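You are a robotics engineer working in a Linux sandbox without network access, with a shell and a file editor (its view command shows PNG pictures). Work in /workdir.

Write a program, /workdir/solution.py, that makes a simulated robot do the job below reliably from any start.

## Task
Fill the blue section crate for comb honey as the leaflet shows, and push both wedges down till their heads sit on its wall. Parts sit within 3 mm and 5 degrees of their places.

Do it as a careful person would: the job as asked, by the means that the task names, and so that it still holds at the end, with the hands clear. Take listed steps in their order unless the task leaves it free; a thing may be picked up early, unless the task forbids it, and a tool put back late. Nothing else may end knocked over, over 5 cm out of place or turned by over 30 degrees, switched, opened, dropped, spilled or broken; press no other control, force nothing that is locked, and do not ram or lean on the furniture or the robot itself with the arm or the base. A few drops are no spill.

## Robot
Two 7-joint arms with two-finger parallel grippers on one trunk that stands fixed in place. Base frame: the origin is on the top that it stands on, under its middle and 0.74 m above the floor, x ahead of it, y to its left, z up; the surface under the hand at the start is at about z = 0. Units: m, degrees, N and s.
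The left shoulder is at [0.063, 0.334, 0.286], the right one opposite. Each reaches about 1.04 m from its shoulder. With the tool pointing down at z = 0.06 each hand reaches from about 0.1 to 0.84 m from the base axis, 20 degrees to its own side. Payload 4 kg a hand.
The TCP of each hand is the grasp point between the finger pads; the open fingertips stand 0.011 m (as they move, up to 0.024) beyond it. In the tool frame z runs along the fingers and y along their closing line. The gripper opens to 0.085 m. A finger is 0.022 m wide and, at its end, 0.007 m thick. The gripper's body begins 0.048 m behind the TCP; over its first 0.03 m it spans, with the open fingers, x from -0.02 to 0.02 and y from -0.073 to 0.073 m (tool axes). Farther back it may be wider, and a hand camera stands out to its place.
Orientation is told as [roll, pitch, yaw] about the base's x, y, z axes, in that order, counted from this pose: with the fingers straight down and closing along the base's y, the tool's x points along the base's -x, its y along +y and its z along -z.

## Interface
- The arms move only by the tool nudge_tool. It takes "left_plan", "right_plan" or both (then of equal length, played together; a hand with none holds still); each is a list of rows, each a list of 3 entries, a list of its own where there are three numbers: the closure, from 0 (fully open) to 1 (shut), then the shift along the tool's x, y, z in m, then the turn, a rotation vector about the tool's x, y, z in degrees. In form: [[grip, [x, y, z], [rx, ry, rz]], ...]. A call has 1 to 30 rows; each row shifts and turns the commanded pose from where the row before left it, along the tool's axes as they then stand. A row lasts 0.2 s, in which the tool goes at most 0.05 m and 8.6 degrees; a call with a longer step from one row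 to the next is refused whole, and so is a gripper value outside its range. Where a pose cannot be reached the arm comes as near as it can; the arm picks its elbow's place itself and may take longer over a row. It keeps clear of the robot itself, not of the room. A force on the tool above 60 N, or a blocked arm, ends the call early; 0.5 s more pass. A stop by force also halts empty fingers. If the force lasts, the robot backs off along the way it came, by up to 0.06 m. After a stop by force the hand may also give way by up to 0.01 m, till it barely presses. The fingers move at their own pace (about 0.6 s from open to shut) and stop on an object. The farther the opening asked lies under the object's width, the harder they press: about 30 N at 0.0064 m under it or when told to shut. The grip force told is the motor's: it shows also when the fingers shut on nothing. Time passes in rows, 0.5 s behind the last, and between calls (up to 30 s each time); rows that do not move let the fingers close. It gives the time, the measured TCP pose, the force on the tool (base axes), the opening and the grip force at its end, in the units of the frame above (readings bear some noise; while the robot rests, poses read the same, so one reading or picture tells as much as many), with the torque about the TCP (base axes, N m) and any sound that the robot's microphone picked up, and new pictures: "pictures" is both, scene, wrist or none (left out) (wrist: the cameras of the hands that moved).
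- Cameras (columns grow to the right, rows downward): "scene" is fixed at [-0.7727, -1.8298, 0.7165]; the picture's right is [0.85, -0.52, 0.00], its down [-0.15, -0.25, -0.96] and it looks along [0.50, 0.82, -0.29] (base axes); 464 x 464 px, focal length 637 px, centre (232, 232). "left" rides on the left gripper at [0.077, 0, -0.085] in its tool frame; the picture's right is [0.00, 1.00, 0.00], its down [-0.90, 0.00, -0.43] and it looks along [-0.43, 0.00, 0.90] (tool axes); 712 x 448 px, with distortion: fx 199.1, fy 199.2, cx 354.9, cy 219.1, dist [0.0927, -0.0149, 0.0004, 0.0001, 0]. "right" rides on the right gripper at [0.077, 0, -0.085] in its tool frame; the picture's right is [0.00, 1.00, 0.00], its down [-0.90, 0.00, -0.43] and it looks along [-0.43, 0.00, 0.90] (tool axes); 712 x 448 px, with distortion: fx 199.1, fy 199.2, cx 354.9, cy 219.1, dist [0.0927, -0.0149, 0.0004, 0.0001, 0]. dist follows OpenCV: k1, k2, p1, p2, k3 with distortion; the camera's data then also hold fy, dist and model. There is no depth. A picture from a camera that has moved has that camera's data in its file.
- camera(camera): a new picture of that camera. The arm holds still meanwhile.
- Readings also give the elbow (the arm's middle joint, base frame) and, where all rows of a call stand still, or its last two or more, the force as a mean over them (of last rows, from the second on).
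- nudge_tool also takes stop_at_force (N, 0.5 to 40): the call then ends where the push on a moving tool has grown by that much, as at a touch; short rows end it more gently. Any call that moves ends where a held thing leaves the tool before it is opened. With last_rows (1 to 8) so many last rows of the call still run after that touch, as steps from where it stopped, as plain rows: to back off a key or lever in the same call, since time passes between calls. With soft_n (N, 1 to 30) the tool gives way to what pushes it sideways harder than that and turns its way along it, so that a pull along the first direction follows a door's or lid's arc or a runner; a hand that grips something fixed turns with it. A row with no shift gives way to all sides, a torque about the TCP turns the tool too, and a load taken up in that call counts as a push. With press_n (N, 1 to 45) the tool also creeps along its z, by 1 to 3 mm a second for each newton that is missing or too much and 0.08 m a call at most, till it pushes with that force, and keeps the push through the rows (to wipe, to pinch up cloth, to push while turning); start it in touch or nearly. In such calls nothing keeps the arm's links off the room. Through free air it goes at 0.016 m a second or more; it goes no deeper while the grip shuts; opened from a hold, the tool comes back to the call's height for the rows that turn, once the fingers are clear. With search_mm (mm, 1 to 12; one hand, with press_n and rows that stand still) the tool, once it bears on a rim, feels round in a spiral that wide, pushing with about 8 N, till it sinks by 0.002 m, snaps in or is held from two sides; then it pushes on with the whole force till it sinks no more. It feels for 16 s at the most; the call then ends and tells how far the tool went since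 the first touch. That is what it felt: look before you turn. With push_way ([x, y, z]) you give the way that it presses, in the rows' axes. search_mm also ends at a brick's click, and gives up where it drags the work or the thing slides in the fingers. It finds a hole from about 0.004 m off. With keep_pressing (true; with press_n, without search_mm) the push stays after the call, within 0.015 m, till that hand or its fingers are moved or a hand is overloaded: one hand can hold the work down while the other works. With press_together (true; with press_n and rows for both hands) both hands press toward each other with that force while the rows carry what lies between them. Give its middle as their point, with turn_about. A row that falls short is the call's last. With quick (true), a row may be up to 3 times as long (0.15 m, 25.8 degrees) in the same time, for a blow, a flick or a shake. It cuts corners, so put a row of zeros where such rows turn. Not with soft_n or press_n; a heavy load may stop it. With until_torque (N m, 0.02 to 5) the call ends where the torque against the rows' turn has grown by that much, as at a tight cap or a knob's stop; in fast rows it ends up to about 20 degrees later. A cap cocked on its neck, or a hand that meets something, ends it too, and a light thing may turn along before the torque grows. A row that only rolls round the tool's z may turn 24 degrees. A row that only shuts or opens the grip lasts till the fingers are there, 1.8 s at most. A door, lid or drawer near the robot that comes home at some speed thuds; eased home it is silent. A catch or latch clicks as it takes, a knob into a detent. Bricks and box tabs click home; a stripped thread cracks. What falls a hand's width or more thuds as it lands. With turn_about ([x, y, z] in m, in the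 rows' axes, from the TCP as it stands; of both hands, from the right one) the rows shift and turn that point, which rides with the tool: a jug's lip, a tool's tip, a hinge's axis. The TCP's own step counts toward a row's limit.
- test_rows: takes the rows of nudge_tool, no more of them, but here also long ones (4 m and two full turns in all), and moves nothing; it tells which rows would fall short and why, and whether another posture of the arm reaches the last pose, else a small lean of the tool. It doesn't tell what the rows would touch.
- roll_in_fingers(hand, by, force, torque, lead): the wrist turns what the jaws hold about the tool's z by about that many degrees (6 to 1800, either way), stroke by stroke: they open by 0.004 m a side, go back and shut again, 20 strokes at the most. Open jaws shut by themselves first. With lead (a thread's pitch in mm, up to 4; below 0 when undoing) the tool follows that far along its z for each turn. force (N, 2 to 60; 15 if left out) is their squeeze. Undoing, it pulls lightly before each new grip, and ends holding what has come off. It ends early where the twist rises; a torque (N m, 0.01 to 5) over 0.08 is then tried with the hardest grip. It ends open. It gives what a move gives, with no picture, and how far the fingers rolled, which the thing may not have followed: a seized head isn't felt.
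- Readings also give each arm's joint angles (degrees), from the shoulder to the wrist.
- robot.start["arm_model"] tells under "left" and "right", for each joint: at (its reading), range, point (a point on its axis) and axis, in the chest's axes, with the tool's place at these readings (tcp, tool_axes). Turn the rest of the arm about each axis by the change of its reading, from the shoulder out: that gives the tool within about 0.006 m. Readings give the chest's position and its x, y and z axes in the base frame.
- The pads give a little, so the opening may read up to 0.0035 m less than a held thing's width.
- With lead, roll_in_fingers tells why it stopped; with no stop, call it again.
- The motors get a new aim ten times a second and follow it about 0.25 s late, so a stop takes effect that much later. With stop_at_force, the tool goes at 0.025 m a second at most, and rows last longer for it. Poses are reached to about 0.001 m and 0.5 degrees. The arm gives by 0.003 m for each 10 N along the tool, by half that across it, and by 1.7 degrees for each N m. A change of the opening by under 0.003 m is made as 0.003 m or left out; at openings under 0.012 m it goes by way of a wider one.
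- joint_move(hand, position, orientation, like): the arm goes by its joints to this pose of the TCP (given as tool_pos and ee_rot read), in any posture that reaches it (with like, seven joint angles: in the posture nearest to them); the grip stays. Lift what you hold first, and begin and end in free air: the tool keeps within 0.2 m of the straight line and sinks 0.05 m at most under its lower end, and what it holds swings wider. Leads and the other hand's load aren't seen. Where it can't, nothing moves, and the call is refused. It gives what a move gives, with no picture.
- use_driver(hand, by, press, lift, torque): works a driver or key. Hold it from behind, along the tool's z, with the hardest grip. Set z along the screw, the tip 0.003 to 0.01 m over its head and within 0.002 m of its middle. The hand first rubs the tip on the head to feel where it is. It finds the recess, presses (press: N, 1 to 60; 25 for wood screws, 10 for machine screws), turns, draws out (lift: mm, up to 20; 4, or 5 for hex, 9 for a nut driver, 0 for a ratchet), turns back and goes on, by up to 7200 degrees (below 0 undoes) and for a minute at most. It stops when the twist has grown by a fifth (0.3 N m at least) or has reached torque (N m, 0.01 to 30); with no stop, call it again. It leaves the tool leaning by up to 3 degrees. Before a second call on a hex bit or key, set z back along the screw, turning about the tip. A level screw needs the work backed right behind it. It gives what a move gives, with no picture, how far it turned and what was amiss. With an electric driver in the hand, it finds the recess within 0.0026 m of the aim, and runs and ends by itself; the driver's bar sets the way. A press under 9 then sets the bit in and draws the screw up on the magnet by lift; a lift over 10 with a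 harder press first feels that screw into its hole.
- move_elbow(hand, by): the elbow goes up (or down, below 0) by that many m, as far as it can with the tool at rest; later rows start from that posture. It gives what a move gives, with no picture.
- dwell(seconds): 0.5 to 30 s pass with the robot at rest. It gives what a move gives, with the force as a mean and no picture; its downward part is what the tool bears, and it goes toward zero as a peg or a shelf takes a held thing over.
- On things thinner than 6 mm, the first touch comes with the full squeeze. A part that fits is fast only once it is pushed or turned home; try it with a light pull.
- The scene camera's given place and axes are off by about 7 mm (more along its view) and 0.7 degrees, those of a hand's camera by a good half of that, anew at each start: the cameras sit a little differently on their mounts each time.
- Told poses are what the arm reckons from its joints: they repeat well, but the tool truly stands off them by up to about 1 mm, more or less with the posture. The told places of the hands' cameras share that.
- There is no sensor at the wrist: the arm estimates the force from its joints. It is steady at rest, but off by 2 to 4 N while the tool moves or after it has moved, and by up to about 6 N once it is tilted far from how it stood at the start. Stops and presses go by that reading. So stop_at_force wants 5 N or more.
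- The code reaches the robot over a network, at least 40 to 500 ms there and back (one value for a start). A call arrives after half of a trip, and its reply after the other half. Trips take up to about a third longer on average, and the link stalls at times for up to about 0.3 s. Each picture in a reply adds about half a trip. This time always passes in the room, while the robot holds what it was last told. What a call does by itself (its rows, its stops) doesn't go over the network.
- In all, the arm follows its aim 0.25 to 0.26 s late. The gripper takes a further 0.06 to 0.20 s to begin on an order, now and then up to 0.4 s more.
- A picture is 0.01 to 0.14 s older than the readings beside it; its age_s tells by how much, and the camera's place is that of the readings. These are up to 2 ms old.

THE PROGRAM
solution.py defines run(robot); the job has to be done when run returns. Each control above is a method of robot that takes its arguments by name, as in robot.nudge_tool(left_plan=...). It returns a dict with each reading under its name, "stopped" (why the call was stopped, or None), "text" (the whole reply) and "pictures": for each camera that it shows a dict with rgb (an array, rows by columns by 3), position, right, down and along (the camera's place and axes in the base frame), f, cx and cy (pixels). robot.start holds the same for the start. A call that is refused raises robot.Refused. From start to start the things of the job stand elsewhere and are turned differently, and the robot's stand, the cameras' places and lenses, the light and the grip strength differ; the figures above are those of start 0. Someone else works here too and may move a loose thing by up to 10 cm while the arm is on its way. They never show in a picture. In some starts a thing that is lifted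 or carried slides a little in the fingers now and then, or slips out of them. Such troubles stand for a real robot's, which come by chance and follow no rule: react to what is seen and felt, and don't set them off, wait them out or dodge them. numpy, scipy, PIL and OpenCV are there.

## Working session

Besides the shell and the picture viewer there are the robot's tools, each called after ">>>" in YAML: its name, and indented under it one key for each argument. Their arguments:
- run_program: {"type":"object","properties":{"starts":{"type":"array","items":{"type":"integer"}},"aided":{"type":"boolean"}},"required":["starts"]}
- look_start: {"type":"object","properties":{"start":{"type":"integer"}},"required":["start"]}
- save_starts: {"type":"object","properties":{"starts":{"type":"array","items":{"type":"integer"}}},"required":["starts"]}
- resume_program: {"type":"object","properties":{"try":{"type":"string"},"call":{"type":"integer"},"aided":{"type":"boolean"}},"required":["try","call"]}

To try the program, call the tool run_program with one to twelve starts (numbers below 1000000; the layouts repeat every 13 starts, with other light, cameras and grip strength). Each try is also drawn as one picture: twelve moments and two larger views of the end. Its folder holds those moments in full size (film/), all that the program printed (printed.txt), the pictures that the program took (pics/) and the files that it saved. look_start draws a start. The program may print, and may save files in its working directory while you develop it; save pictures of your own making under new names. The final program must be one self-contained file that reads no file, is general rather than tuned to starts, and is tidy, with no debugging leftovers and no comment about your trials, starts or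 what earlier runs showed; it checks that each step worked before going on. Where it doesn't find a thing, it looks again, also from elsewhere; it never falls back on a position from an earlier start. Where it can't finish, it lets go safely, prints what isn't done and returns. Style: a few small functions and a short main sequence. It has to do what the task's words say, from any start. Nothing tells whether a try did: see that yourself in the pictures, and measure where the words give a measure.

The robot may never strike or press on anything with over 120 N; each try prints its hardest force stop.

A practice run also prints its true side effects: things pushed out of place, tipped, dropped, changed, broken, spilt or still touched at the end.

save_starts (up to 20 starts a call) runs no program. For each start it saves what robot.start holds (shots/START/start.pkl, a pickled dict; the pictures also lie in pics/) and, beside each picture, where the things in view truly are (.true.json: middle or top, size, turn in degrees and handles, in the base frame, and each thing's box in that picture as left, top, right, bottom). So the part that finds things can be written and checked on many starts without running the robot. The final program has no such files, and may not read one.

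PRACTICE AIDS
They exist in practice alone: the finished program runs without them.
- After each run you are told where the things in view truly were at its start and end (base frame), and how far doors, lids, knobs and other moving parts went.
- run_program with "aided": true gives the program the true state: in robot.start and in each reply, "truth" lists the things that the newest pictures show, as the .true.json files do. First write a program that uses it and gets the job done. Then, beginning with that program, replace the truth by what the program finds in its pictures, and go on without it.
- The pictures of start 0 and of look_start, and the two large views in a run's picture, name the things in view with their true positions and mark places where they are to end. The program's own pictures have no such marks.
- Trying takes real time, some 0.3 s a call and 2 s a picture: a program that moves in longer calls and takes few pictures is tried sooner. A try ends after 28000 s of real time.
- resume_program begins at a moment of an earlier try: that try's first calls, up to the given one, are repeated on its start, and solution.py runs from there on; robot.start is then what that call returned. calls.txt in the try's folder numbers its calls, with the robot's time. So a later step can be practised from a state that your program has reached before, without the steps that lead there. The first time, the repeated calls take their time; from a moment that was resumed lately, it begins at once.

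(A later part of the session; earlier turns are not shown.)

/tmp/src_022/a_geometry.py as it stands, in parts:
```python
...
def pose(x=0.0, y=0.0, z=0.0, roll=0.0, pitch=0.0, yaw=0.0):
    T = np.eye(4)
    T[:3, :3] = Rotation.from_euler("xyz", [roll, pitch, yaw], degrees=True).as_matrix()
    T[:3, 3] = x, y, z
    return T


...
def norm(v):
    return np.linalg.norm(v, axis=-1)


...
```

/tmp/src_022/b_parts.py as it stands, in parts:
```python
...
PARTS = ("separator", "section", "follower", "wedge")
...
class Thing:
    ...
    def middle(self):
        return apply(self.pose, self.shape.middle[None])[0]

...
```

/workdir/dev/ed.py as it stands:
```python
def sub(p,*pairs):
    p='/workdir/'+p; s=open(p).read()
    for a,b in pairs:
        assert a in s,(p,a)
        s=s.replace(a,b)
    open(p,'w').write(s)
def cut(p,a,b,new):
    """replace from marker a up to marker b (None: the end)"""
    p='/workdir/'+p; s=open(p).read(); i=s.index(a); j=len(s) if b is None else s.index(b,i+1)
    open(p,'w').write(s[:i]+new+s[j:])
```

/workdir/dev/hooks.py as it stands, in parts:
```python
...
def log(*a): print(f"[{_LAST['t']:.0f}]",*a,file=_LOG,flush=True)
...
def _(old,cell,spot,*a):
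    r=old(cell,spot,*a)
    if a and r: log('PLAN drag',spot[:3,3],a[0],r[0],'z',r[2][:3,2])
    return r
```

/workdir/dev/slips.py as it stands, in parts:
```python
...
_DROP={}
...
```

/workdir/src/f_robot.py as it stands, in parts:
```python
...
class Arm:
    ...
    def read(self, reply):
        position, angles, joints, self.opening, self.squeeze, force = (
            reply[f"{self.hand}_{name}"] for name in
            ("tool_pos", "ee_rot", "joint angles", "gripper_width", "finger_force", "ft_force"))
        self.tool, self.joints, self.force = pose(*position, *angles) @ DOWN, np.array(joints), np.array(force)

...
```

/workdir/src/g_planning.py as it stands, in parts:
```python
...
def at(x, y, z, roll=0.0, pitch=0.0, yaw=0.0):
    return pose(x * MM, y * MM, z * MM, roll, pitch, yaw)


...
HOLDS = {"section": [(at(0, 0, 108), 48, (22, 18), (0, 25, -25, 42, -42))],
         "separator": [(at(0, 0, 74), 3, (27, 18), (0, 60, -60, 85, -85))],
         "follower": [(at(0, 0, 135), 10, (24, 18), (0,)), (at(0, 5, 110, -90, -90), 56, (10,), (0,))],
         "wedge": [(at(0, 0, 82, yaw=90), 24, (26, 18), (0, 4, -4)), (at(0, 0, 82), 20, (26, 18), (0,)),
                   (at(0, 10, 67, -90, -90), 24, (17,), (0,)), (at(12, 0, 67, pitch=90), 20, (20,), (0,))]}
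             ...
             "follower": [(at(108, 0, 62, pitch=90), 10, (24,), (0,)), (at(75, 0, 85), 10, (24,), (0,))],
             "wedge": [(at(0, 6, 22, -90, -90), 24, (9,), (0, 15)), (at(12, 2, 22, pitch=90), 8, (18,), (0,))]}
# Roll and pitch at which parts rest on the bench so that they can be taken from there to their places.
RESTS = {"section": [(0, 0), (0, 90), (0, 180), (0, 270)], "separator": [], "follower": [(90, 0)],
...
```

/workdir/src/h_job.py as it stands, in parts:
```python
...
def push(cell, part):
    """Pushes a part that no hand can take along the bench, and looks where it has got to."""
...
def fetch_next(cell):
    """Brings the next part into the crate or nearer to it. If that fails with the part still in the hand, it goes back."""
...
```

```bash
cd /workdir && python - <<'E'
exec(open('dev/ed.py').read())
sub('src/g_planning.py',('''(at(12, 2, 22, pitch=90), 8, (18,), (0,))]}''','''(at(12, 2, 22, pitch=90), 8, (18,), (0,))]
             + [(side @ pose(roll=roll), width, (11,), (0,)) for side, width, _, _ in HOLDS["wedge"][2:] for roll in (20, -20)]}'''))
E
export OMP_NUM_THREADS=1; timeout 575 python dev/t_mc.py "[(1,'wedge',0),(9,'wedge',0),(11,'wedge',0),(8,'wedge',1),(11,'wedge',1)]+[(l,'wedge',2) for l in range(13)]"
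```

```text
(1, 'wedge', 0) [ 0.12 -0.08] up [ 0. -1.  0.] depth 0.47 crate 5 post 0.14: ** no hand can take the wedge 11s
(9, 'wedge', 0) [ 0.23 -0.15] up [ 0. -1.  0.] depth 0.47 wedge rack 5 post 0.25: STOP z123 l e8 w24 lean 28>28 | in r e10 w24 lean 40>50 27s
(11, 'wedge', 0) [0.2  0.42] up [0. 1. 0.] depth 0.44 board rack 29 post 0.16: ** no hand can take the wedge 113s
(8, 'wedge', 1) [0.27 0.61] up [1. 0. 0.] depth 0.56 crate 18 post 0.35: ** no hand can take the wedge 41s
(11, 'wedge', 1) [0.29 0.47] up [-1.  0.  0.] depth 0.53 wedge rack 2 post 0.27: STOP z14 l e7 w20 lean 28>28 | in l e16 w20 lean 50>40 57s
(0, 'wedge', 2) [ 0.06 -0.44] up [0. 1. 0.] depth 0.58 wedge rack 45 post 0.11: ** no hand can take the wedge 107s
(1, 'wedge', 2) [ 0.1  -0.14] up [1. 0. 0.] depth 0.49 wedge rack 7 post 0.18: STOP z125 l e6 w8 lean 0>0 | in r e21 w20 lean 60>30 99s
(2, 'wedge', 2) [0.29 0.62] up [0. 1. 0.] depth 0.53 crate 16 post 0.37: STOP z124 l e7 w24 lean 36>36 | in l e22 w24 lean 90>0 144s
(3, 'wedge', 2) [0.33 0.05] up [-1.  0.  0.] depth 0.57 wedge rack 7 post 0.34: STOP z13 r e2 w20 lean 0>0 | in r e15 w20 lean 30>60 41s
(4, 'wedge', 2) [ 0.34 -0.19] up [0. 1. 0.] depth 0.59 wedge rack 3 post 0.31: STOP z124 r e7 w24 lean 28>28 | in l e17 w24 lean 80>10 179s
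(5, 'wedge', 2) [0.72 0.34] up [1. 0. 0.] depth 0.56 wedge rack 12 post 0.66: STOP z126 l e2 w20 lean 0>0 | in l e15 w20 lean 60>30 41s
(6, 'wedge', 2) [0.16 0.04] up [1. 0. 0.] depth 0.48 wedge rack 10 post 0.17: STOP z126 r e16 w20 lean 36>36 | in r e16 w20 lean 50>40 45s
(7, 'wedge', 2) [0.63 0.25] up [0. 1. 0.] depth 0.55 wedge rack 25 post 0.58: in l e21 w24 lean 30>60 2s
(8, 'wedge', 2) [0.36 0.62] up [ 0. -1.  0.] depth 0.65 wedge rack 14 post 0.42: in l e11 w24 lean 30>60 0s
(9, 'wedge', 2) [ 0.2  -0.16] up [0. 1. 0.] depth 0.44 wedge rack 8 post 0.23: STOP z123 r e6 w24 lean 22>22 | in r e13 w24 lean 40>50 34s
(10, 'wedge', 2) [0.34 0.68] up [1. 0. 0.] depth 0.63 wedge rack 12 post 0.45: STOP z126 l e2 w8 lean 0>0 | in l e18 w20 lean 60>30 58s
(11, 'wedge', 2) [0.39 0.37] up [ 0. -1.  0.] depth 0.63 wedge rack 9 post 0.33: STOP z123 l e7 w24 lean 28>28 | in l e12 w24 lean 40>50 20s
(12, 'wedge', 2) [ 0.13 -0.51] up [0. 1. 0.] depth 0.51 crate 11 post 0.20: ** no hand can take the wedge 31s
```

```bash
cd /workdir && cat dev/slips.py dev/story.sh dev/build.py
```

```text
# ---- dev: lets parts slip on their way, to practise the recovery
_DROP={}
@_wrap(Cell,'travel')
def _(old,cell,arm,goal):
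    k=sum(bool(p.part) for p in cell.places)+_DROP['skipped']
    if not (arm.load and k in _DROP['at']): return old(cell,arm,goal)
    _DROP['at'].remove(k); rnd=_DROP['rnd']
    way=joint_line(route(cell.room(arm.hand),arm.hand,arm.joints,goal,arm.points(),arm.load),1)
    i=min(int(rnd.uniform(0.03,0.8)*len(way)),len(way)-1); old(cell,arm,way[i])
    d=links(arm.hand,way[min(i+4,len(way)-1)])[2][0][:3,3]-arm.tool[:3,3]; d=unit(d)*0.006*(norm(d)>0.004)
    load,a=arm.load,arm.closure; log('DROP',load.kind,arm.held().middle); arm.load=None; arm.closure=max(0,1-(arm.opening+0.008+0.012*(load.kind=="separator"))/0.085)
    arm.follow([pose(*d*j)@arm.aim for j in (1,2,3,3,3,3,3)]); arm.load=load; arm.closure=a; arm.follow([arm.aim]); arm.follow([arm.aim])
    raise Trouble('did not fall')
def run(robot):
    rnd=np.random.default_rng(int(abs(robot.start['left_tool_pos'][0]+robot.start['right_tool_pos'][1])*1e5)+SEED)
    _DROP.update(rnd=rnd,skipped=0,at={rnd.choice([0,5,6]),rnd.integers(1,5),7})
    cell,troubles=Cell(robot,leaflet_steps()),[]
    while len(troubles)<12:
        try:
            take_stock(cell)
            while not all(place.part for place in cell.places): fetch_next(cell)
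            if not _DROP['skipped']:
                for place in cell.steps[-1]: press(cell,place)
                inspect(cell)
            return print('end, skipped',_DROP['skipped'])
        except Trouble as t:
            print('Trouble:',t); troubles.append(str(t)); free_hands(cell)
            empty=[p for p in cell.places if not p.part]
            if empty and troubles[-2:]==[str(t)]*2 and 'slipped' not in str(t):
                p=empty[0]; log('SKIP',p.name); print('skip',p.name); _DROP['skipped']+=1; troubles.append(''); STOCK[p.kind]-=1
                cell.places.remove(p); [g.remove(p) for g in cell.steps if p in g]
                odd=[x for x in cell.things if x.kind==p.kind]
                if missing(cell,p.kind)<0:
                    x=min(odd,key=lambda x:x.pose[2,2]); x.kind,x.contents='junk',(Thing(p.kind,np.eye(4)),)
SHAPES['junk']=Solid([block((-1,1),(-1,1),(0,1))]); SEED=2
for r in "$@"; do echo "== $r"; grep -E 'PLAN|STOP|TROUBLE|SWING|UNSEATED|DROP|FALLEN|SKIP' runs/$r/log.txt | sed -E 's/PLAN (a|the) //; s/section of the //; s/ grasp \[[^]]*\] z/ z/; s/ x \[.*//; s/STOP (left|right) stopped[^:]*: (.{22}).*/STOP(\2)/; s/ +/ /g; s/\[ /[/g; s/ \]/]/g' | uniq -f1 | cut -c1-130; done
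import glob,sys
s=''.join(open(f).read().rstrip('\n')+'\n\n' for f in sorted(glob.glob('/workdir/src/*.py'))).rstrip('\n')+'\n'
for f in sys.argv[1:]: s+=open('/workdir/dev/'+f+'.py').read()
open('/workdir/solution.py','w').write(s); compile(s,'s','exec'); print(len(s.split('\n')),'lines')
```

```bash
cd /workdir && python - <<'E'
exec(open('dev/ed.py').read())
sub('dev/slips.py',("at={rnd.choice([0,5,6]),rnd.integers(1,5),7})","at={5,rnd.choice([6,7])}|({0} if rnd.random()<0.3 else set()),pushed=0)"),("SEED=2","SEED=3"),
("""            while not all(place.part for place in cell.places): fetch_next(cell)""","""            flat=[t for t in cell.things if t.kind in PARTS and abs(t.pose[2,2])<0.3 and t.middle[2]<0.03]
            if flat and not _DROP['pushed']:
                _DROP['pushed']=1; a=flat[0].middle
                with suppress(Trouble): push(cell,flat[0]); log('PLAN pushed',a,'expected',flat[0].middle,'now',min((t.middle for t in cell.things if t.kind==flat[0].kind),key=lambda m:norm(m-a)))
            while not all(place.part for place in cell.places): fetch_next(cell)"""))
sub('dev/hooks.py',("log('PLAN drag',spot[:3,3],a[0],r[0],'z',r[2][:3,2])","log('PLAN push',spot[:3,3],a[0],r[0],'z',r[2][:3,2])"))
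E
python dev/build.py hooks slips
```

```text
1867 lines
```

>>> run_program:
  starts: [13,14,15,16,17,18,19,21,24]
  aided: true

```text
start 13: the program ran to its end; ended at 1141 s after 614 calls; force stops 0; side effects: none; picture: runs/023_start13/film.png
truly, at the start (base frame, m): section crate middle [0.216, -0.371, 0.038], turned 90.0 degrees; slotted separator middle [0.239, -0.697, 0.047], turned -80.0 degrees; honey section middle [0.01, -0.211, 0.054], turned -78.0 degrees; honey section middle [0.095, -0.151, 0.054], turned -90.0 degrees; honey section middle [0.192, -0.138, 0.054], turned -95.0 degrees; honey section middle [0.284, -0.156, 0.054], turned -74.0 degrees; follower board middle [0.288, -0.688, 0.078], turned -80.0 degrees; wedge middle [0.123, -0.543, 0.051], turned -93.0 degrees; wedge middle [0.119, -0.612, 0.051], turned -93.0 degrees; wedge rack middle [0.119, -0.577, 0.03], turned -93.0 degrees; board rack middle [0.263, -0.693, 0.021], turned -80.0 degrees
truly, at the end (base frame, m): section crate middle [0.217, -0.373, 0.038], turned 91.0 degrees; slotted separator middle [0.206, -0.373, 0.051], turned -89.0 degrees; honey section middle [0.182, -0.429, 0.059], turned 91.0 degrees; honey section middle [0.23, -0.319, 0.059], turned -89.0 degrees; honey section middle [0.179, -0.319, 0.059], turned -89.0 degrees; honey section middle [0.233, -0.428, 0.059], turned -88.0 degrees; follower board middle [0.261, -0.372, 0.073], turned -88.0 degrees; wedge middle [0.275, -0.307, 0.064], turned 93.0 degrees; wedge middle [0.208, -0.553, 0.01], turned -27.0 degrees; wedge rack middle [0.119, -0.578, 0.03], turned -94.0 degrees; cracked disc middle [0.065, 0.675, 0.009], turned -130.0 degrees; board rack middle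 [0.262, -0.693, 0.021], turned -79.0 degrees
truly, parts that move: yellow fittings box right lid wing turns from 90 (shut) to 0 (open) degrees: 0 at the start, 0 to 0 on the way, 0 at the end; yellow fittings box lid turns from 90 (shut) to 0 (open) degrees: 0 at the start, 0 to 0 on the way, 0 at the end; yellow fittings box lid flap turns from 90 (shut) to 0 (open) degrees: 0 at the start, 0 to 0 on the way, 0 at the end
Trouble: the follower slipped out
Trouble: the wedge slipped out
Trouble: no hand can take the wedge
Trouble: no hand can take the wedge
skip a wedge
end, skipped 1

start 14: the program ran to its end; ended at 2277 s after 918 calls; force stops 0; side effects: none; picture: runs/023_start14/film.png
truly, at the start (base frame, m): section crate middle [0.162, 0.058, 0.038], turned -90.0 degrees; slotted separator middle [0.18, -0.211, 0.047], turned -74.0 degrees; honey section middle [0.217, 0.392, 0.054], turned 63.0 degrees; honey section middle [0.04, 0.224, 0.054], turned -6.0 degrees; honey section middle [0.23, 0.269, 0.054], turned 8.0 degrees; honey section middle [-0.001, 0.095, 0.054], turned -6.0 degrees; follower board middle [0.229, -0.198, 0.078], turned -74.0 degrees; wedge middle [0.028, -0.147, 0.051], turned -112.0 degrees; wedge middle [0.002, -0.212, 0.051], turned -112.0 degrees; section crate leaflet middle [0.424, 0.104, 0.133], turned -85.0 degrees
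truly, at the end (base frame, m): section crate middle [0.162, 0.058, 0.038], turned -90.0 degrees; slotted separator middle [0.119, -0.203, 0.007], turned -78.0 degrees; honey section middle [0.148, 0.004, 0.059], turned -90.0 degrees; honey section middle [0.198, 0.112, 0.059], turned 90.0 degrees; honey section middle [0.146, 0.112, 0.059], turned 90.0 degrees; honey section middle [0.199, 0.003, 0.059], turned 90.0 degrees; follower board middle [0.129, -0.223, 0.03], turned -76.0 degrees; wedge middle [0.071, -0.108, 0.02], turned -169.0 degrees; wedge middle [0.105, 0.123, 0.064], turned -90.0 degrees; scrap tray middle [0.075, 0.655, 0.015], turned -90.0 degrees; yellow fittings box left lid wing middle [0.014, -0.652, 0.002], turned to 0.0 degrees (shut 90.0, open 0.0); yellow fittings box lid middle [0.115, -0.655, 0.002], turned to 0.0 degrees (shut 90.0, open 0.0); yellow fittings box lid flap middle [0.115, -0.565, 0.002], turned to 0.0 degrees (shut 90.0, open 0.0); yellow fittings box back wall middle [0.115, -0.751, 0.002], turned to -0.0 degrees (shut 90.0, open 0.0); yellow fittings box left back ear middle [0.004, -0.751, 0.002], turned to 0.0 degrees (shut 90.0, open 0.0); yellow fittings box right lid wing middle [0.215, -0.652, 0.002], turned to 0.0 degrees (shut 90.0, open 0.0)
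truly, parts that move: yellow fittings box right lid wing turns from 90 (shut) to 0 (open) degrees: 0 at the start, 0 to 0 on the way, 0 at the end; yellow fittings box left lid wing turns from 90 (shut) to 0 (open) degrees: 0 at the start, 0 to 0 on the way, 0 at the end; yellow fittings box lid turns from 90 (shut) to 0 (open) degrees: 0 at the start, 0 to 0 on the way, 0 at the end; yellow fittings box lid flap turns from 90 (shut) to 0 (open) degrees: 0 at the start, 0 to 0 on the way, 0 at the end; yellow fittings box back wall turns from 90 (shut) to 0 (open) degrees: -0 at the start, -0 to -0 on the way, -0 at the end; yellow fittings box left back ear turns from 90 (shut) to 0 (open) degrees: 0 at the start, 0 to 0 on the way, 0 at the end; yellow fittings box right back ear turns from 90 (shut) to 0 (open) degrees: 0 at the start, 0 to 0 on the way, 0 at the end; yellow fittings box left side turns from 90 (shut) to 0 (open) degrees: 0 at the start, 0 to 0 on the way, 0 at the end
Trouble: the separator slipped out
Trouble: no hand can take the separator
Trouble: no hand can take the separator
skip the separator
Trouble: the follower slipped out
Trouble: no hand can take the follower
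Trouble: no hand can take the follower
skip the follower
Trouble: the wedge slipped out
Trouble: no hand can take the wedge
Trouble: no hand can take the wedge
skip a wedge

start 15: the program ran to its end; ended at 1408 s after 662 calls; force stops 0; side effects: none; picture: runs/023_start15/film.png
truly, at the start (base frame, m): section crate middle [0.215, 0.462, 0.038], turned 91.0 degrees; slotted separator middle [0.178, 0.804, 0.047], turned 86.0 degrees; honey section middle [0.344, 0.485, 0.054], turned -107.0 degrees; honey section middle [0.35, 0.272, 0.054], turned -47.0 degrees; honey section middle [0.196, 0.231, 0.054], turned 89.0 degrees; honey section middle [0.054, 0.167, 0.054], turned -30.0 degrees; follower board middle [0.128, 0.807, 0.078], turned 86.0 degrees; wedge middle [0.366, 0.649, 0.051], turned 86.0 degrees; wedge middle [0.371, 0.718, 0.051], turned 86.0 degrees; wedge rack middle [0.371, 0.683, 0.03], turned 86.0 degrees; scrap tray middle [0.275, -0.105, 0.015], turned 90.0 degrees; board rack middle [0.153, 0.805, 0.021], turned 86.0 degrees
truly, at the end (base frame, m): section crate middle [0.216, 0.462, 0.038], turned 91.0 degrees; slotted separator middle [0.205, 0.463, 0.051], turned 91.0 degrees; honey section middle [0.179, 0.516, 0.059], turned -89.0 degrees; honey section middle [0.23, 0.518, 0.059], turned 91.0 degrees; honey section middle [0.232, 0.408, 0.059], turned 91.0 degrees; honey section middle [0.18, 0.407, 0.059], turned 91.0 degrees; follower board middle [0.26, 0.463, 0.073], turned 91.0 degrees; wedge middle [0.3, 0.437, 0.041], turned 91.0 degrees; wedge middle [0.275, 0.527, 0.064], turned 91.0 degrees; wedge rack middle [0.371, 0.683, 0.03], turned 86.0 degrees; board rack middle [0.153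, 0.805, 0.021], turned 86.0 degrees; section crate leaflet middle [-0.068, 0.608, 0.133], turned 96.0 degrees
truly, parts that move: yellow fittings box lid flap turns from 90 (shut) to 0 (open) degrees: 0 at the start, 0 to 0 on the way, 0 at the end; yellow fittings box right lid wing turns from 90 (shut) to 0 (open) degrees: 0 at the start, 0 to 0 on the way, 0 at the end; yellow fittings box lid turns from 90 (shut) to 0 (open) degrees: 0 at the start, 0 to 0 on the way, 0 at the end; yellow fittings box left lid wing turns from 90 (shut) to 0 (open) degrees: 0 at the start, 0 to 0 on the way, 0 at the end
Trouble: the follower slipped out
Trouble: the wedge slipped out
Trouble: can't find the wedge
Trouble: can't find the wedge
skip a wedge
end, skipped 1

start 16: the program ran to its end; ended at 1695 s after 869 calls; force stops 0; side effects: none; picture: runs/023_start16/film.png
truly, at the start (base frame, m): section crate middle [0.201, -0.294, 0.038], turned 88.0 degrees; slotted separator middle [0.228, -0.003, 0.047], turned 81.0 degrees; honey section middle [0.108, -0.637, 0.054], turned -72.0 degrees; honey section middle [0.293, -0.519, 0.054], turned 173.0 degrees; honey section middle [0.373, -0.312, 0.054], turned 42.0 degrees; honey section middle [0.049, -0.482, 0.054], turned -82.0 degrees; follower board middle [0.178, 0.005, 0.078], turned 81.0 degrees; wedge middle [0.373, -0.078, 0.051], turned 91.0 degrees; wedge middle [0.372, -0.008, 0.051], turned 91.0 degrees; wedge rack middle [0.375, -0.043, 0.03], turned 91.0 degrees; scrap tray middle [0.275, -0.905, 0.015], turned 90.0 degrees; board rack middle [0.203, 0.001, 0.021], turned 81.0 degrees
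truly, at the end (base frame, m): section crate middle [0.205, -0.298, 0.038], turned 88.0 degrees; slotted separator middle [0.194, -0.298, 0.051], turned 88.0 degrees; honey section middle [0.222, -0.246, 0.059], turned 88.0 degrees; honey section middle [0.166, -0.352, 0.059], turned 88.0 degrees; honey section middle [0.17, -0.242, 0.059], turned 88.0 degrees; honey section middle [0.219, -0.354, 0.059], turned -92.0 degrees; follower board middle [0.34, -0.146, 0.014], turned 96.0 degrees; wedge middle [0.25, -0.235, 0.043], turned 88.0 degrees; wedge middle [0.266, -0.235, 0.064], turned 86.0 degrees; wedge rack middle [0.375, -0.043, 0.03], turned 91.0 degrees; board rack middle [0.202, 0.002, 0.021], turned 81.0 degrees; section crate leaflet middle [-0.113, -0.347, 0.133], turned 89.0 degrees
truly, parts that move: yellow fittings box left back ear turns from 90 (shut) to 0 (open) degrees: 0 at the start, 0 to 0 on the way, 0 at the end; yellow fittings box left side turns from 90 (shut) to 0 (open) degrees: 0 at the start, 0 to 0 on the way, 0 at the end; yellow fittings box left lid wing turns from 90 (shut) to 0 (open) degrees: 0 at the start, 0 to 0 on the way, 0 at the end; yellow fittings box back wall turns from 90 (shut) to 0 (open) degrees: -0 at the start, -0 to -0 on the way, -0 at the end; yellow fittings box left front ear turns from 90 (shut) to 0 (open) degrees: -0 at the start, -0 to -0 on the way, -0 at the end; yellow fittings box right side turns from 90 (shut) to 0 (open) degrees: 0 at the start, 0 to 0 on the way, 0 at the end; yellow fittings box right front ear turns from 90 (shut) to 0 (open) degrees: -0 at the start, -0 to -0 on the way, -0 at the end; yellow fittings box front wall turns from 90 (shut) to 0 (open) degrees: -0 at the start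, -0 to -0 on the way, -0 at the end
Trouble: the separator slipped out
Trouble: the follower slipped out
Trouble: no hand can take the follower
Trouble: no hand can take the follower
skip the follower
Trouble: the wedge slipped out
Trouble: a wedge doesn't stay in its place
Trouble: no hand can take the wedge
Trouble: no hand can take the wedge
skip a wedge
Trouble: the wedge isn't where it was
end, skipped 2

start 17: the program ran to its end; ended at 1536 s after 726 calls; force stops 0; side effects: none; picture: runs/023_start17/film.png
truly, at the start (base frame, m): section crate middle [0.207, -0.338, 0.038], turned 93.0 degrees; slotted separator middle [0.18, -0.062, 0.047], turned 71.0 degrees; honey section middle [0.372, -0.55, 0.054], turned 75.0 degrees; honey section middle [0.362, -0.285, 0.054], turned -43.0 degrees; honey section middle [0.21, -0.562, 0.054], turned 3.0 degrees; honey section middle [0.067, -0.468, 0.054], turned 73.0 degrees; follower board middle [0.132, -0.046, 0.078], turned 71.0 degrees; wedge middle [0.319, -0.106, 0.051], turned 58.0 degrees; wedge middle [0.355, -0.046, 0.051], turned 58.0 degrees; wedge rack middle [0.339, -0.077, 0.03], turned 58.0 degrees
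truly, at the end (base frame, m): section crate middle [0.208, -0.338, 0.038], turned 93.0 degrees; slotted separator middle [0.197, -0.338, 0.051], turned 93.0 degrees; honey section middle [0.226, -0.392, 0.059], turned 93.0 degrees; honey section middle [0.22, -0.283, 0.059], turned -87.0 degrees; honey section middle [0.169, -0.285, 0.059], turned 93.0 degrees; honey section middle [0.175, -0.393, 0.059], turned 93.0 degrees; follower board middle [0.252, -0.335, 0.073], turned 93.0 degrees; wedge middle [0.264, -0.269, 0.064], turned 93.0 degrees; wedge middle [0.271, -0.399, 0.064], turned 93.0 degrees; fittings box leaflet middle [-0.094, 0.55, 0.133], turned 90.0 degrees; yellow fittings box right side middle [0.124, 0.602, 0.002], turned to 0.0 degrees (shut 90.0, open 0.0); yellow fittings box right back ear middle [0.125, 0.501, 0.002], turned to 0.0 degrees (shut 90.0, open 0.0); yellow fittings box middle [0.235, 0.602, 0.002], turned 180.0 degrees; yellow fittings box front wall middle [0.235, 0.702, 0.002], turned to -0.0 degrees (shut 90.0, open 0.0); yellow fittings box inner wall middle [0.235, 0.757, 0.002], turned to 0.0 degrees (shut 90.0, open 0.0); yellow fittings box back wall middle [0.235, 0.501, 0.002], turned to -0.0 degrees (shut 90.0, open 0.0)
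truly, parts that move: yellow fittings box left back ear turns from 90 (shut) to 0 (open) degrees: 0 at the start, 0 to 0 on the way, 0 at the end; yellow fittings box left side turns from 90 (shut) to 0 (open) degrees: 0 at the start, 0 to 0 on the way, 0 at the end; yellow fittings box left lid wing turns from 90 (shut) to 0 (open) degrees: 0 at the start, 0 to 0 on the way, 0 at the end; yellow fittings box left front ear turns from 90 (shut) to 0 (open) degrees: -0 at the start, -0 to -0 on the way, -0 at the end; yellow fittings box back wall turns from 90 (shut) to 0 (open) degrees: -0 at the start, -0 to -0 on the way, -0 at the end; yellow fittings box right side turns from 90 (shut) to 0 (open) degrees: 0 at the start, 0 to 0 on the way, 0 at the end; yellow fittings box right back ear turns from 90 (shut) to 0 (open) degrees: 0 at the start, 0 to 0 on the way, 0 at the end; yellow fittings box front wall turns from 90 (shut) to 0 (open) degrees: -0 at the start, -0 to -0 on the way, -0 at the end
Trouble: the follower slipped out
Trouble: the wedge slipped out
end, skipped 0

start 18: the program ran to its end; ended at 1267 s after 690 calls; force stops 0; side effects: none; picture: runs/023_start18/film.png
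truly, at the start (base frame, m): section crate middle [0.587, 0.178, 0.038], turned 44.0 degrees; slotted separator middle [0.628, 0.498, 0.047], turned 59.0 degrees; honey section middle [0.418, -0.05, 0.054], turned 71.0 degrees; honey section middle [0.351, 0.063, 0.054], turned -137.0 degrees; honey section middle [0.385, 0.25, 0.054], turned 70.0 degrees; honey section middle [0.508, 0.347, 0.054], turned 131.0 degrees; follower board middle [0.585, 0.523, 0.078], turned 59.0 degrees; wedge middle [0.635, 0.372, 0.051], turned 30.0 degrees; wedge middle [0.696, 0.408, 0.051], turned 30.0 degrees; section crate leaflet middle [0.332, 0.579, 0.133], turned 47.0 degrees; board rack middle [0.606, 0.51, 0.021], turned 59.0 degrees; wedge rack middle [0.667, 0.388, 0.03], turned 30.0 degrees
truly, at the end (base frame, m): section crate middle [0.586, 0.176, 0.038], turned 43.0 degrees; slotted separator middle [0.578, 0.184, 0.051], turned 43.0 degrees; honey section middle [0.635, 0.203, 0.059], turned 43.0 degrees; honey section middle [0.6, 0.24, 0.059], turned -137.0 degrees; honey section middle [0.52, 0.165, 0.059], turned 43.0 degrees; honey section middle [0.557, 0.129, 0.059], turned 43.0 degrees; follower board middle [0.616, 0.144, 0.073], turned -137.0 degrees; wedge middle [0.58, 0.089, 0.064], turned 43.0 degrees; wedge middle [0.674, 0.178, 0.064], turned 43.0 degrees; section crate leaflet middle [0.332, 0.579, 0.133], turned 47.0 degrees; cracked disc middle [-0.17, -0.573, 0.009], turned 5.0 degrees; board rack middle [0.607, 0.51, 0.021], turned 59.0 degrees
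truly, parts that move: yellow fittings box lid flap turns from 90 (shut) to 0 (open) degrees: 0 at the start, 0 to 0 on the way, 0 at the end; yellow fittings box lid turns from 90 (shut) to 0 (open) degrees: 0 at the start, 0 to 0 on the way, 0 at the end
Trouble: the follower slipped out
Trouble: the wedge slipped out
end, skipped 0

start 19: the program ran to its end; ended at 2100 s after 968 calls; force stops 0; side effects: none; picture: runs/023_start19/film.png
truly, at the start (base frame, m): section crate middle [0.267, 0.078, 0.038], turned 112.0 degrees; slotted separator middle [0.261, -0.186, 0.047], turned -104.0 degrees; honey section middle [0.087, 0.209, 0.054], turned 35.0 degrees; honey section middle [0.062, 0.108, 0.054], turned -170.0 degrees; honey section middle [0.191, 0.349, 0.054], turned -53.0 degrees; honey section middle [0.322, 0.332, 0.054], turned -155.0 degrees; follower board middle [0.31, -0.199, 0.078], turned -104.0 degrees; wedge middle [0.105, 0.013, 0.051], turned -96.0 degrees; wedge middle [0.099, -0.057, 0.051], turned -96.0 degrees; section crate leaflet middle [0.52, 0.054, 0.133], turned -89.0 degrees; board rack middle [0.285, -0.192, 0.021], turned -104.0 degrees; wedge rack middle [0.1, -0.022, 0.03], turned -96.0 degrees
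truly, at the end (base frame, m): section crate middle [0.267, 0.075, 0.038], turned 113.0 degrees; slotted separator middle [0.257, 0.071, 0.051], turned -67.0 degrees; honey section middle [0.254, 0.01, 0.059], turned -67.0 degrees; honey section middle [0.302, 0.031, 0.059], turned -1.0 degrees; honey section middle [0.212, 0.111, 0.059], turned -67.0 degrees; honey section middle [0.261, 0.133, 0.059], turned 112.0 degrees; follower board middle [0.425, -0.037, 0.05], turned -89.0 degrees; wedge middle [0.296, 0.157, 0.064], turned 113.0 degrees; wedge middle [0.346, 0.037, 0.064], turned 113.0 degrees; section crate leaflet middle [0.521, 0.054, 0.133], turned -89.0 degrees; board rack middle [0.286, -0.193, 0.021], turned -104.0 degrees; wedge rack middle [0.1, -0.022, 0.03], turned -95.0 degrees
truly, parts that move: yellow fittings box right lid wing turns from 90 (shut) to 0 (open) degrees: 0 at the start, 0 to 0 on the way, 0 at the end; yellow fittings box lid flap turns from 90 (shut) to 0 (open) degrees: 0 at the start, 0 to 0 on the way, 0 at the end; yellow fittings box right back ear turns from 90 (shut) to 0 (open) degrees: 0 at the start, 0 to 0 on the way, 0 at the end; yellow fittings box lid turns from 90 (shut) to 0 (open) degrees: 0 at the start, 0 to 0 on the way, 0 at the end; yellow fittings box left lid wing turns from 90 (shut) to 0 (open) degrees: 0 at the start, 0 to 0 on the way, 0 at the end; yellow fittings box left back ear turns from 90 (shut) to 0 (open) degrees: 0 at the start, 0 to 0 on the way, 0 at the end; yellow fittings box back wall turns from 90 (shut) to 0 (open) degrees: -0 at the start, -0 to -0 on the way, -0 at the end; yellow fittings box left side turns from 90 (shut) to 0 (open) degrees: 0 at the start, 0 to 0 on the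 way, 0 at the end
Trouble: the separator slipped out
Trouble: the section slipped out
Trouble: no free way for the right arm
Trouble: the follower slipped out
Trouble: can't find the follower
Trouble: can't find the follower
skip the follower
Trouble: the wedge slipped out
end, skipped 1

start 21: the program ran to its end; ended at 1286 s after 661 calls; force stops 0; side effects: none; picture: runs/023_start21/film.png
truly, at the start (base frame, m): section crate middle [0.167, 0.547, 0.038], turned 86.0 degrees; slotted separator middle [0.137, 0.801, 0.047], turned 90.0 degrees; honey section middle [0.326, 0.46, 0.054], turned -67.0 degrees; honey section middle [0.255, 0.283, 0.054], turned 81.0 degrees; honey section middle [0.009, 0.49, 0.054], turned 91.0 degrees; follower board middle [0.087, 0.801, 0.078], turned 90.0 degrees; wedge middle [0.339, 0.685, 0.051], turned 90.0 degrees; wedge middle [0.34, 0.755, 0.051], turned 90.0 degrees; board rack middle [0.112, 0.801, 0.021], turned 90.0 degrees; wedge rack middle [0.341, 0.72, 0.03], turned 90.0 degrees; scrap tray middle [0.225, -0.055, 0.015], turned 90.0 degrees
truly, at the end (base frame, m): section crate middle [0.166, 0.547, 0.038], turned 85.0 degrees; slotted separator middle [0.155, 0.548, 0.051], turned 85.0 degrees; honey section middle [0.185, 0.599, 0.059], turned -95.0 degrees; honey section middle [0.176, 0.491, 0.059], turned 85.0 degrees; honey section middle [0.134, 0.605, 0.059], turned -95.0 degrees; honey section middle [0.125, 0.497, 0.059], turned 85.0 degrees; follower board middle [0.209, 0.542, 0.073], turned -95.0 degrees; wedge middle [0.22, 0.477, 0.064], turned 86.0 degrees; wedge middle [0.231, 0.606, 0.064], turned 85.0 degrees; section crate leaflet middle [-0.159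, 0.593, 0.133], turned 88.0 degrees; new disc middle [0.155, -0.525, 0.009], turned 160.0 degrees; board rack middle [0.112, 0.801, 0.021], turned 90.0 degrees; cracked disc middle [0.285, -0.525, 0.009], turned 50.0 degrees; wedge rack middle [0.342, 0.72, 0.03], turned 90.0 degrees
truly, parts that move: yellow fittings box lid flap turns from 90 (shut) to 0 (open) degrees: 0 at the start, 0 to 0 on the way, 0 at the end; yellow fittings box lid turns from 90 (shut) to 0 (open) degrees: 0 at the start, 0 to 0 on the way, 0 at the end
Trouble: the follower slipped out
Trouble: the wedge slipped out
end, skipped 0

start 24: the program ran to its end; ended at 1818 s after 788 calls; force stops 0; side effects: sc section on the floor; sc separator on the floor; picture: runs/023_start24/film.png
truly, at the start (base frame, m): section crate middle [0.223, 0.246, 0.038], turned 87.0 degrees; slotted separator middle [0.238, 0.569, 0.047], turned 105.0 degrees; honey section middle [0.396, 0.171, 0.054], turned 99.0 degrees; honey section middle [0.229, 0.026, 0.054], turned 105.0 degrees; honey section middle [0.389, 0.331, 0.054], turned 22.0 degrees; honey section middle [0.077, 0.192, 0.054], turned -54.0 degrees; follower board middle [0.19, 0.556, 0.078], turned 105.0 degrees; wedge middle [0.344, 0.434, 0.051], turned 89.0 degrees; wedge middle [0.345, 0.504, 0.051], turned 89.0 degrees; wedge rack middle [0.347, 0.469, 0.03], turned 89.0 degrees; board rack middle [0.214, 0.563, 0.021], turned 105.0 degrees; scrap tray middle [0.275, -0.305, 0.015], turned 90.0 degrees
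truly, at the end (base frame, m): section crate middle [0.222, 0.246, 0.038], turned 87.0 degrees; slotted separator middle [0.507, 0.093, -0.738], turned 7.0 degrees; honey section middle [0.239, 0.3, 0.059], turned 87.0 degrees; honey section middle [0.235, 0.19, 0.059], turned 87.0 degrees; honey section middle [0.723, -0.341, -0.716], turned -21.0 degrees; honey section middle [0.188, 0.302, 0.059], turned -93.0 degrees; follower board middle [0.106, 0.516, 0.023], turned 84.0 degrees; wedge middle [0.347, 0.434, 0.051], turned 88.0 degrees; wedge middle [0.349, 0.504, 0.051], turned 88.0 degrees; board rack middle [0.213, 0.563, 0.021], turned 104.0 degrees; new disc middle [0.205, -0.775, 0.009], turned 160.0 degrees
truly, parts that move: yellow fittings box lid flap turns from 90 (shut) to 0 (open) degrees: 0 at the start, 0 to 0 on the way, 0 at the end
Trouble: the separator slipped out
Trouble: the grip missed the separator
Trouble: can't find the separator and the section
Trouble: can't find the separator and the section
skip the separator
Trouble: can't find the section
Trouble: can't find the section
skip a section of the back row
Trouble: the follower slipped out
Trouble: no hand can take the follower
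Trouble: no hand can take the follower
skip the follower
```

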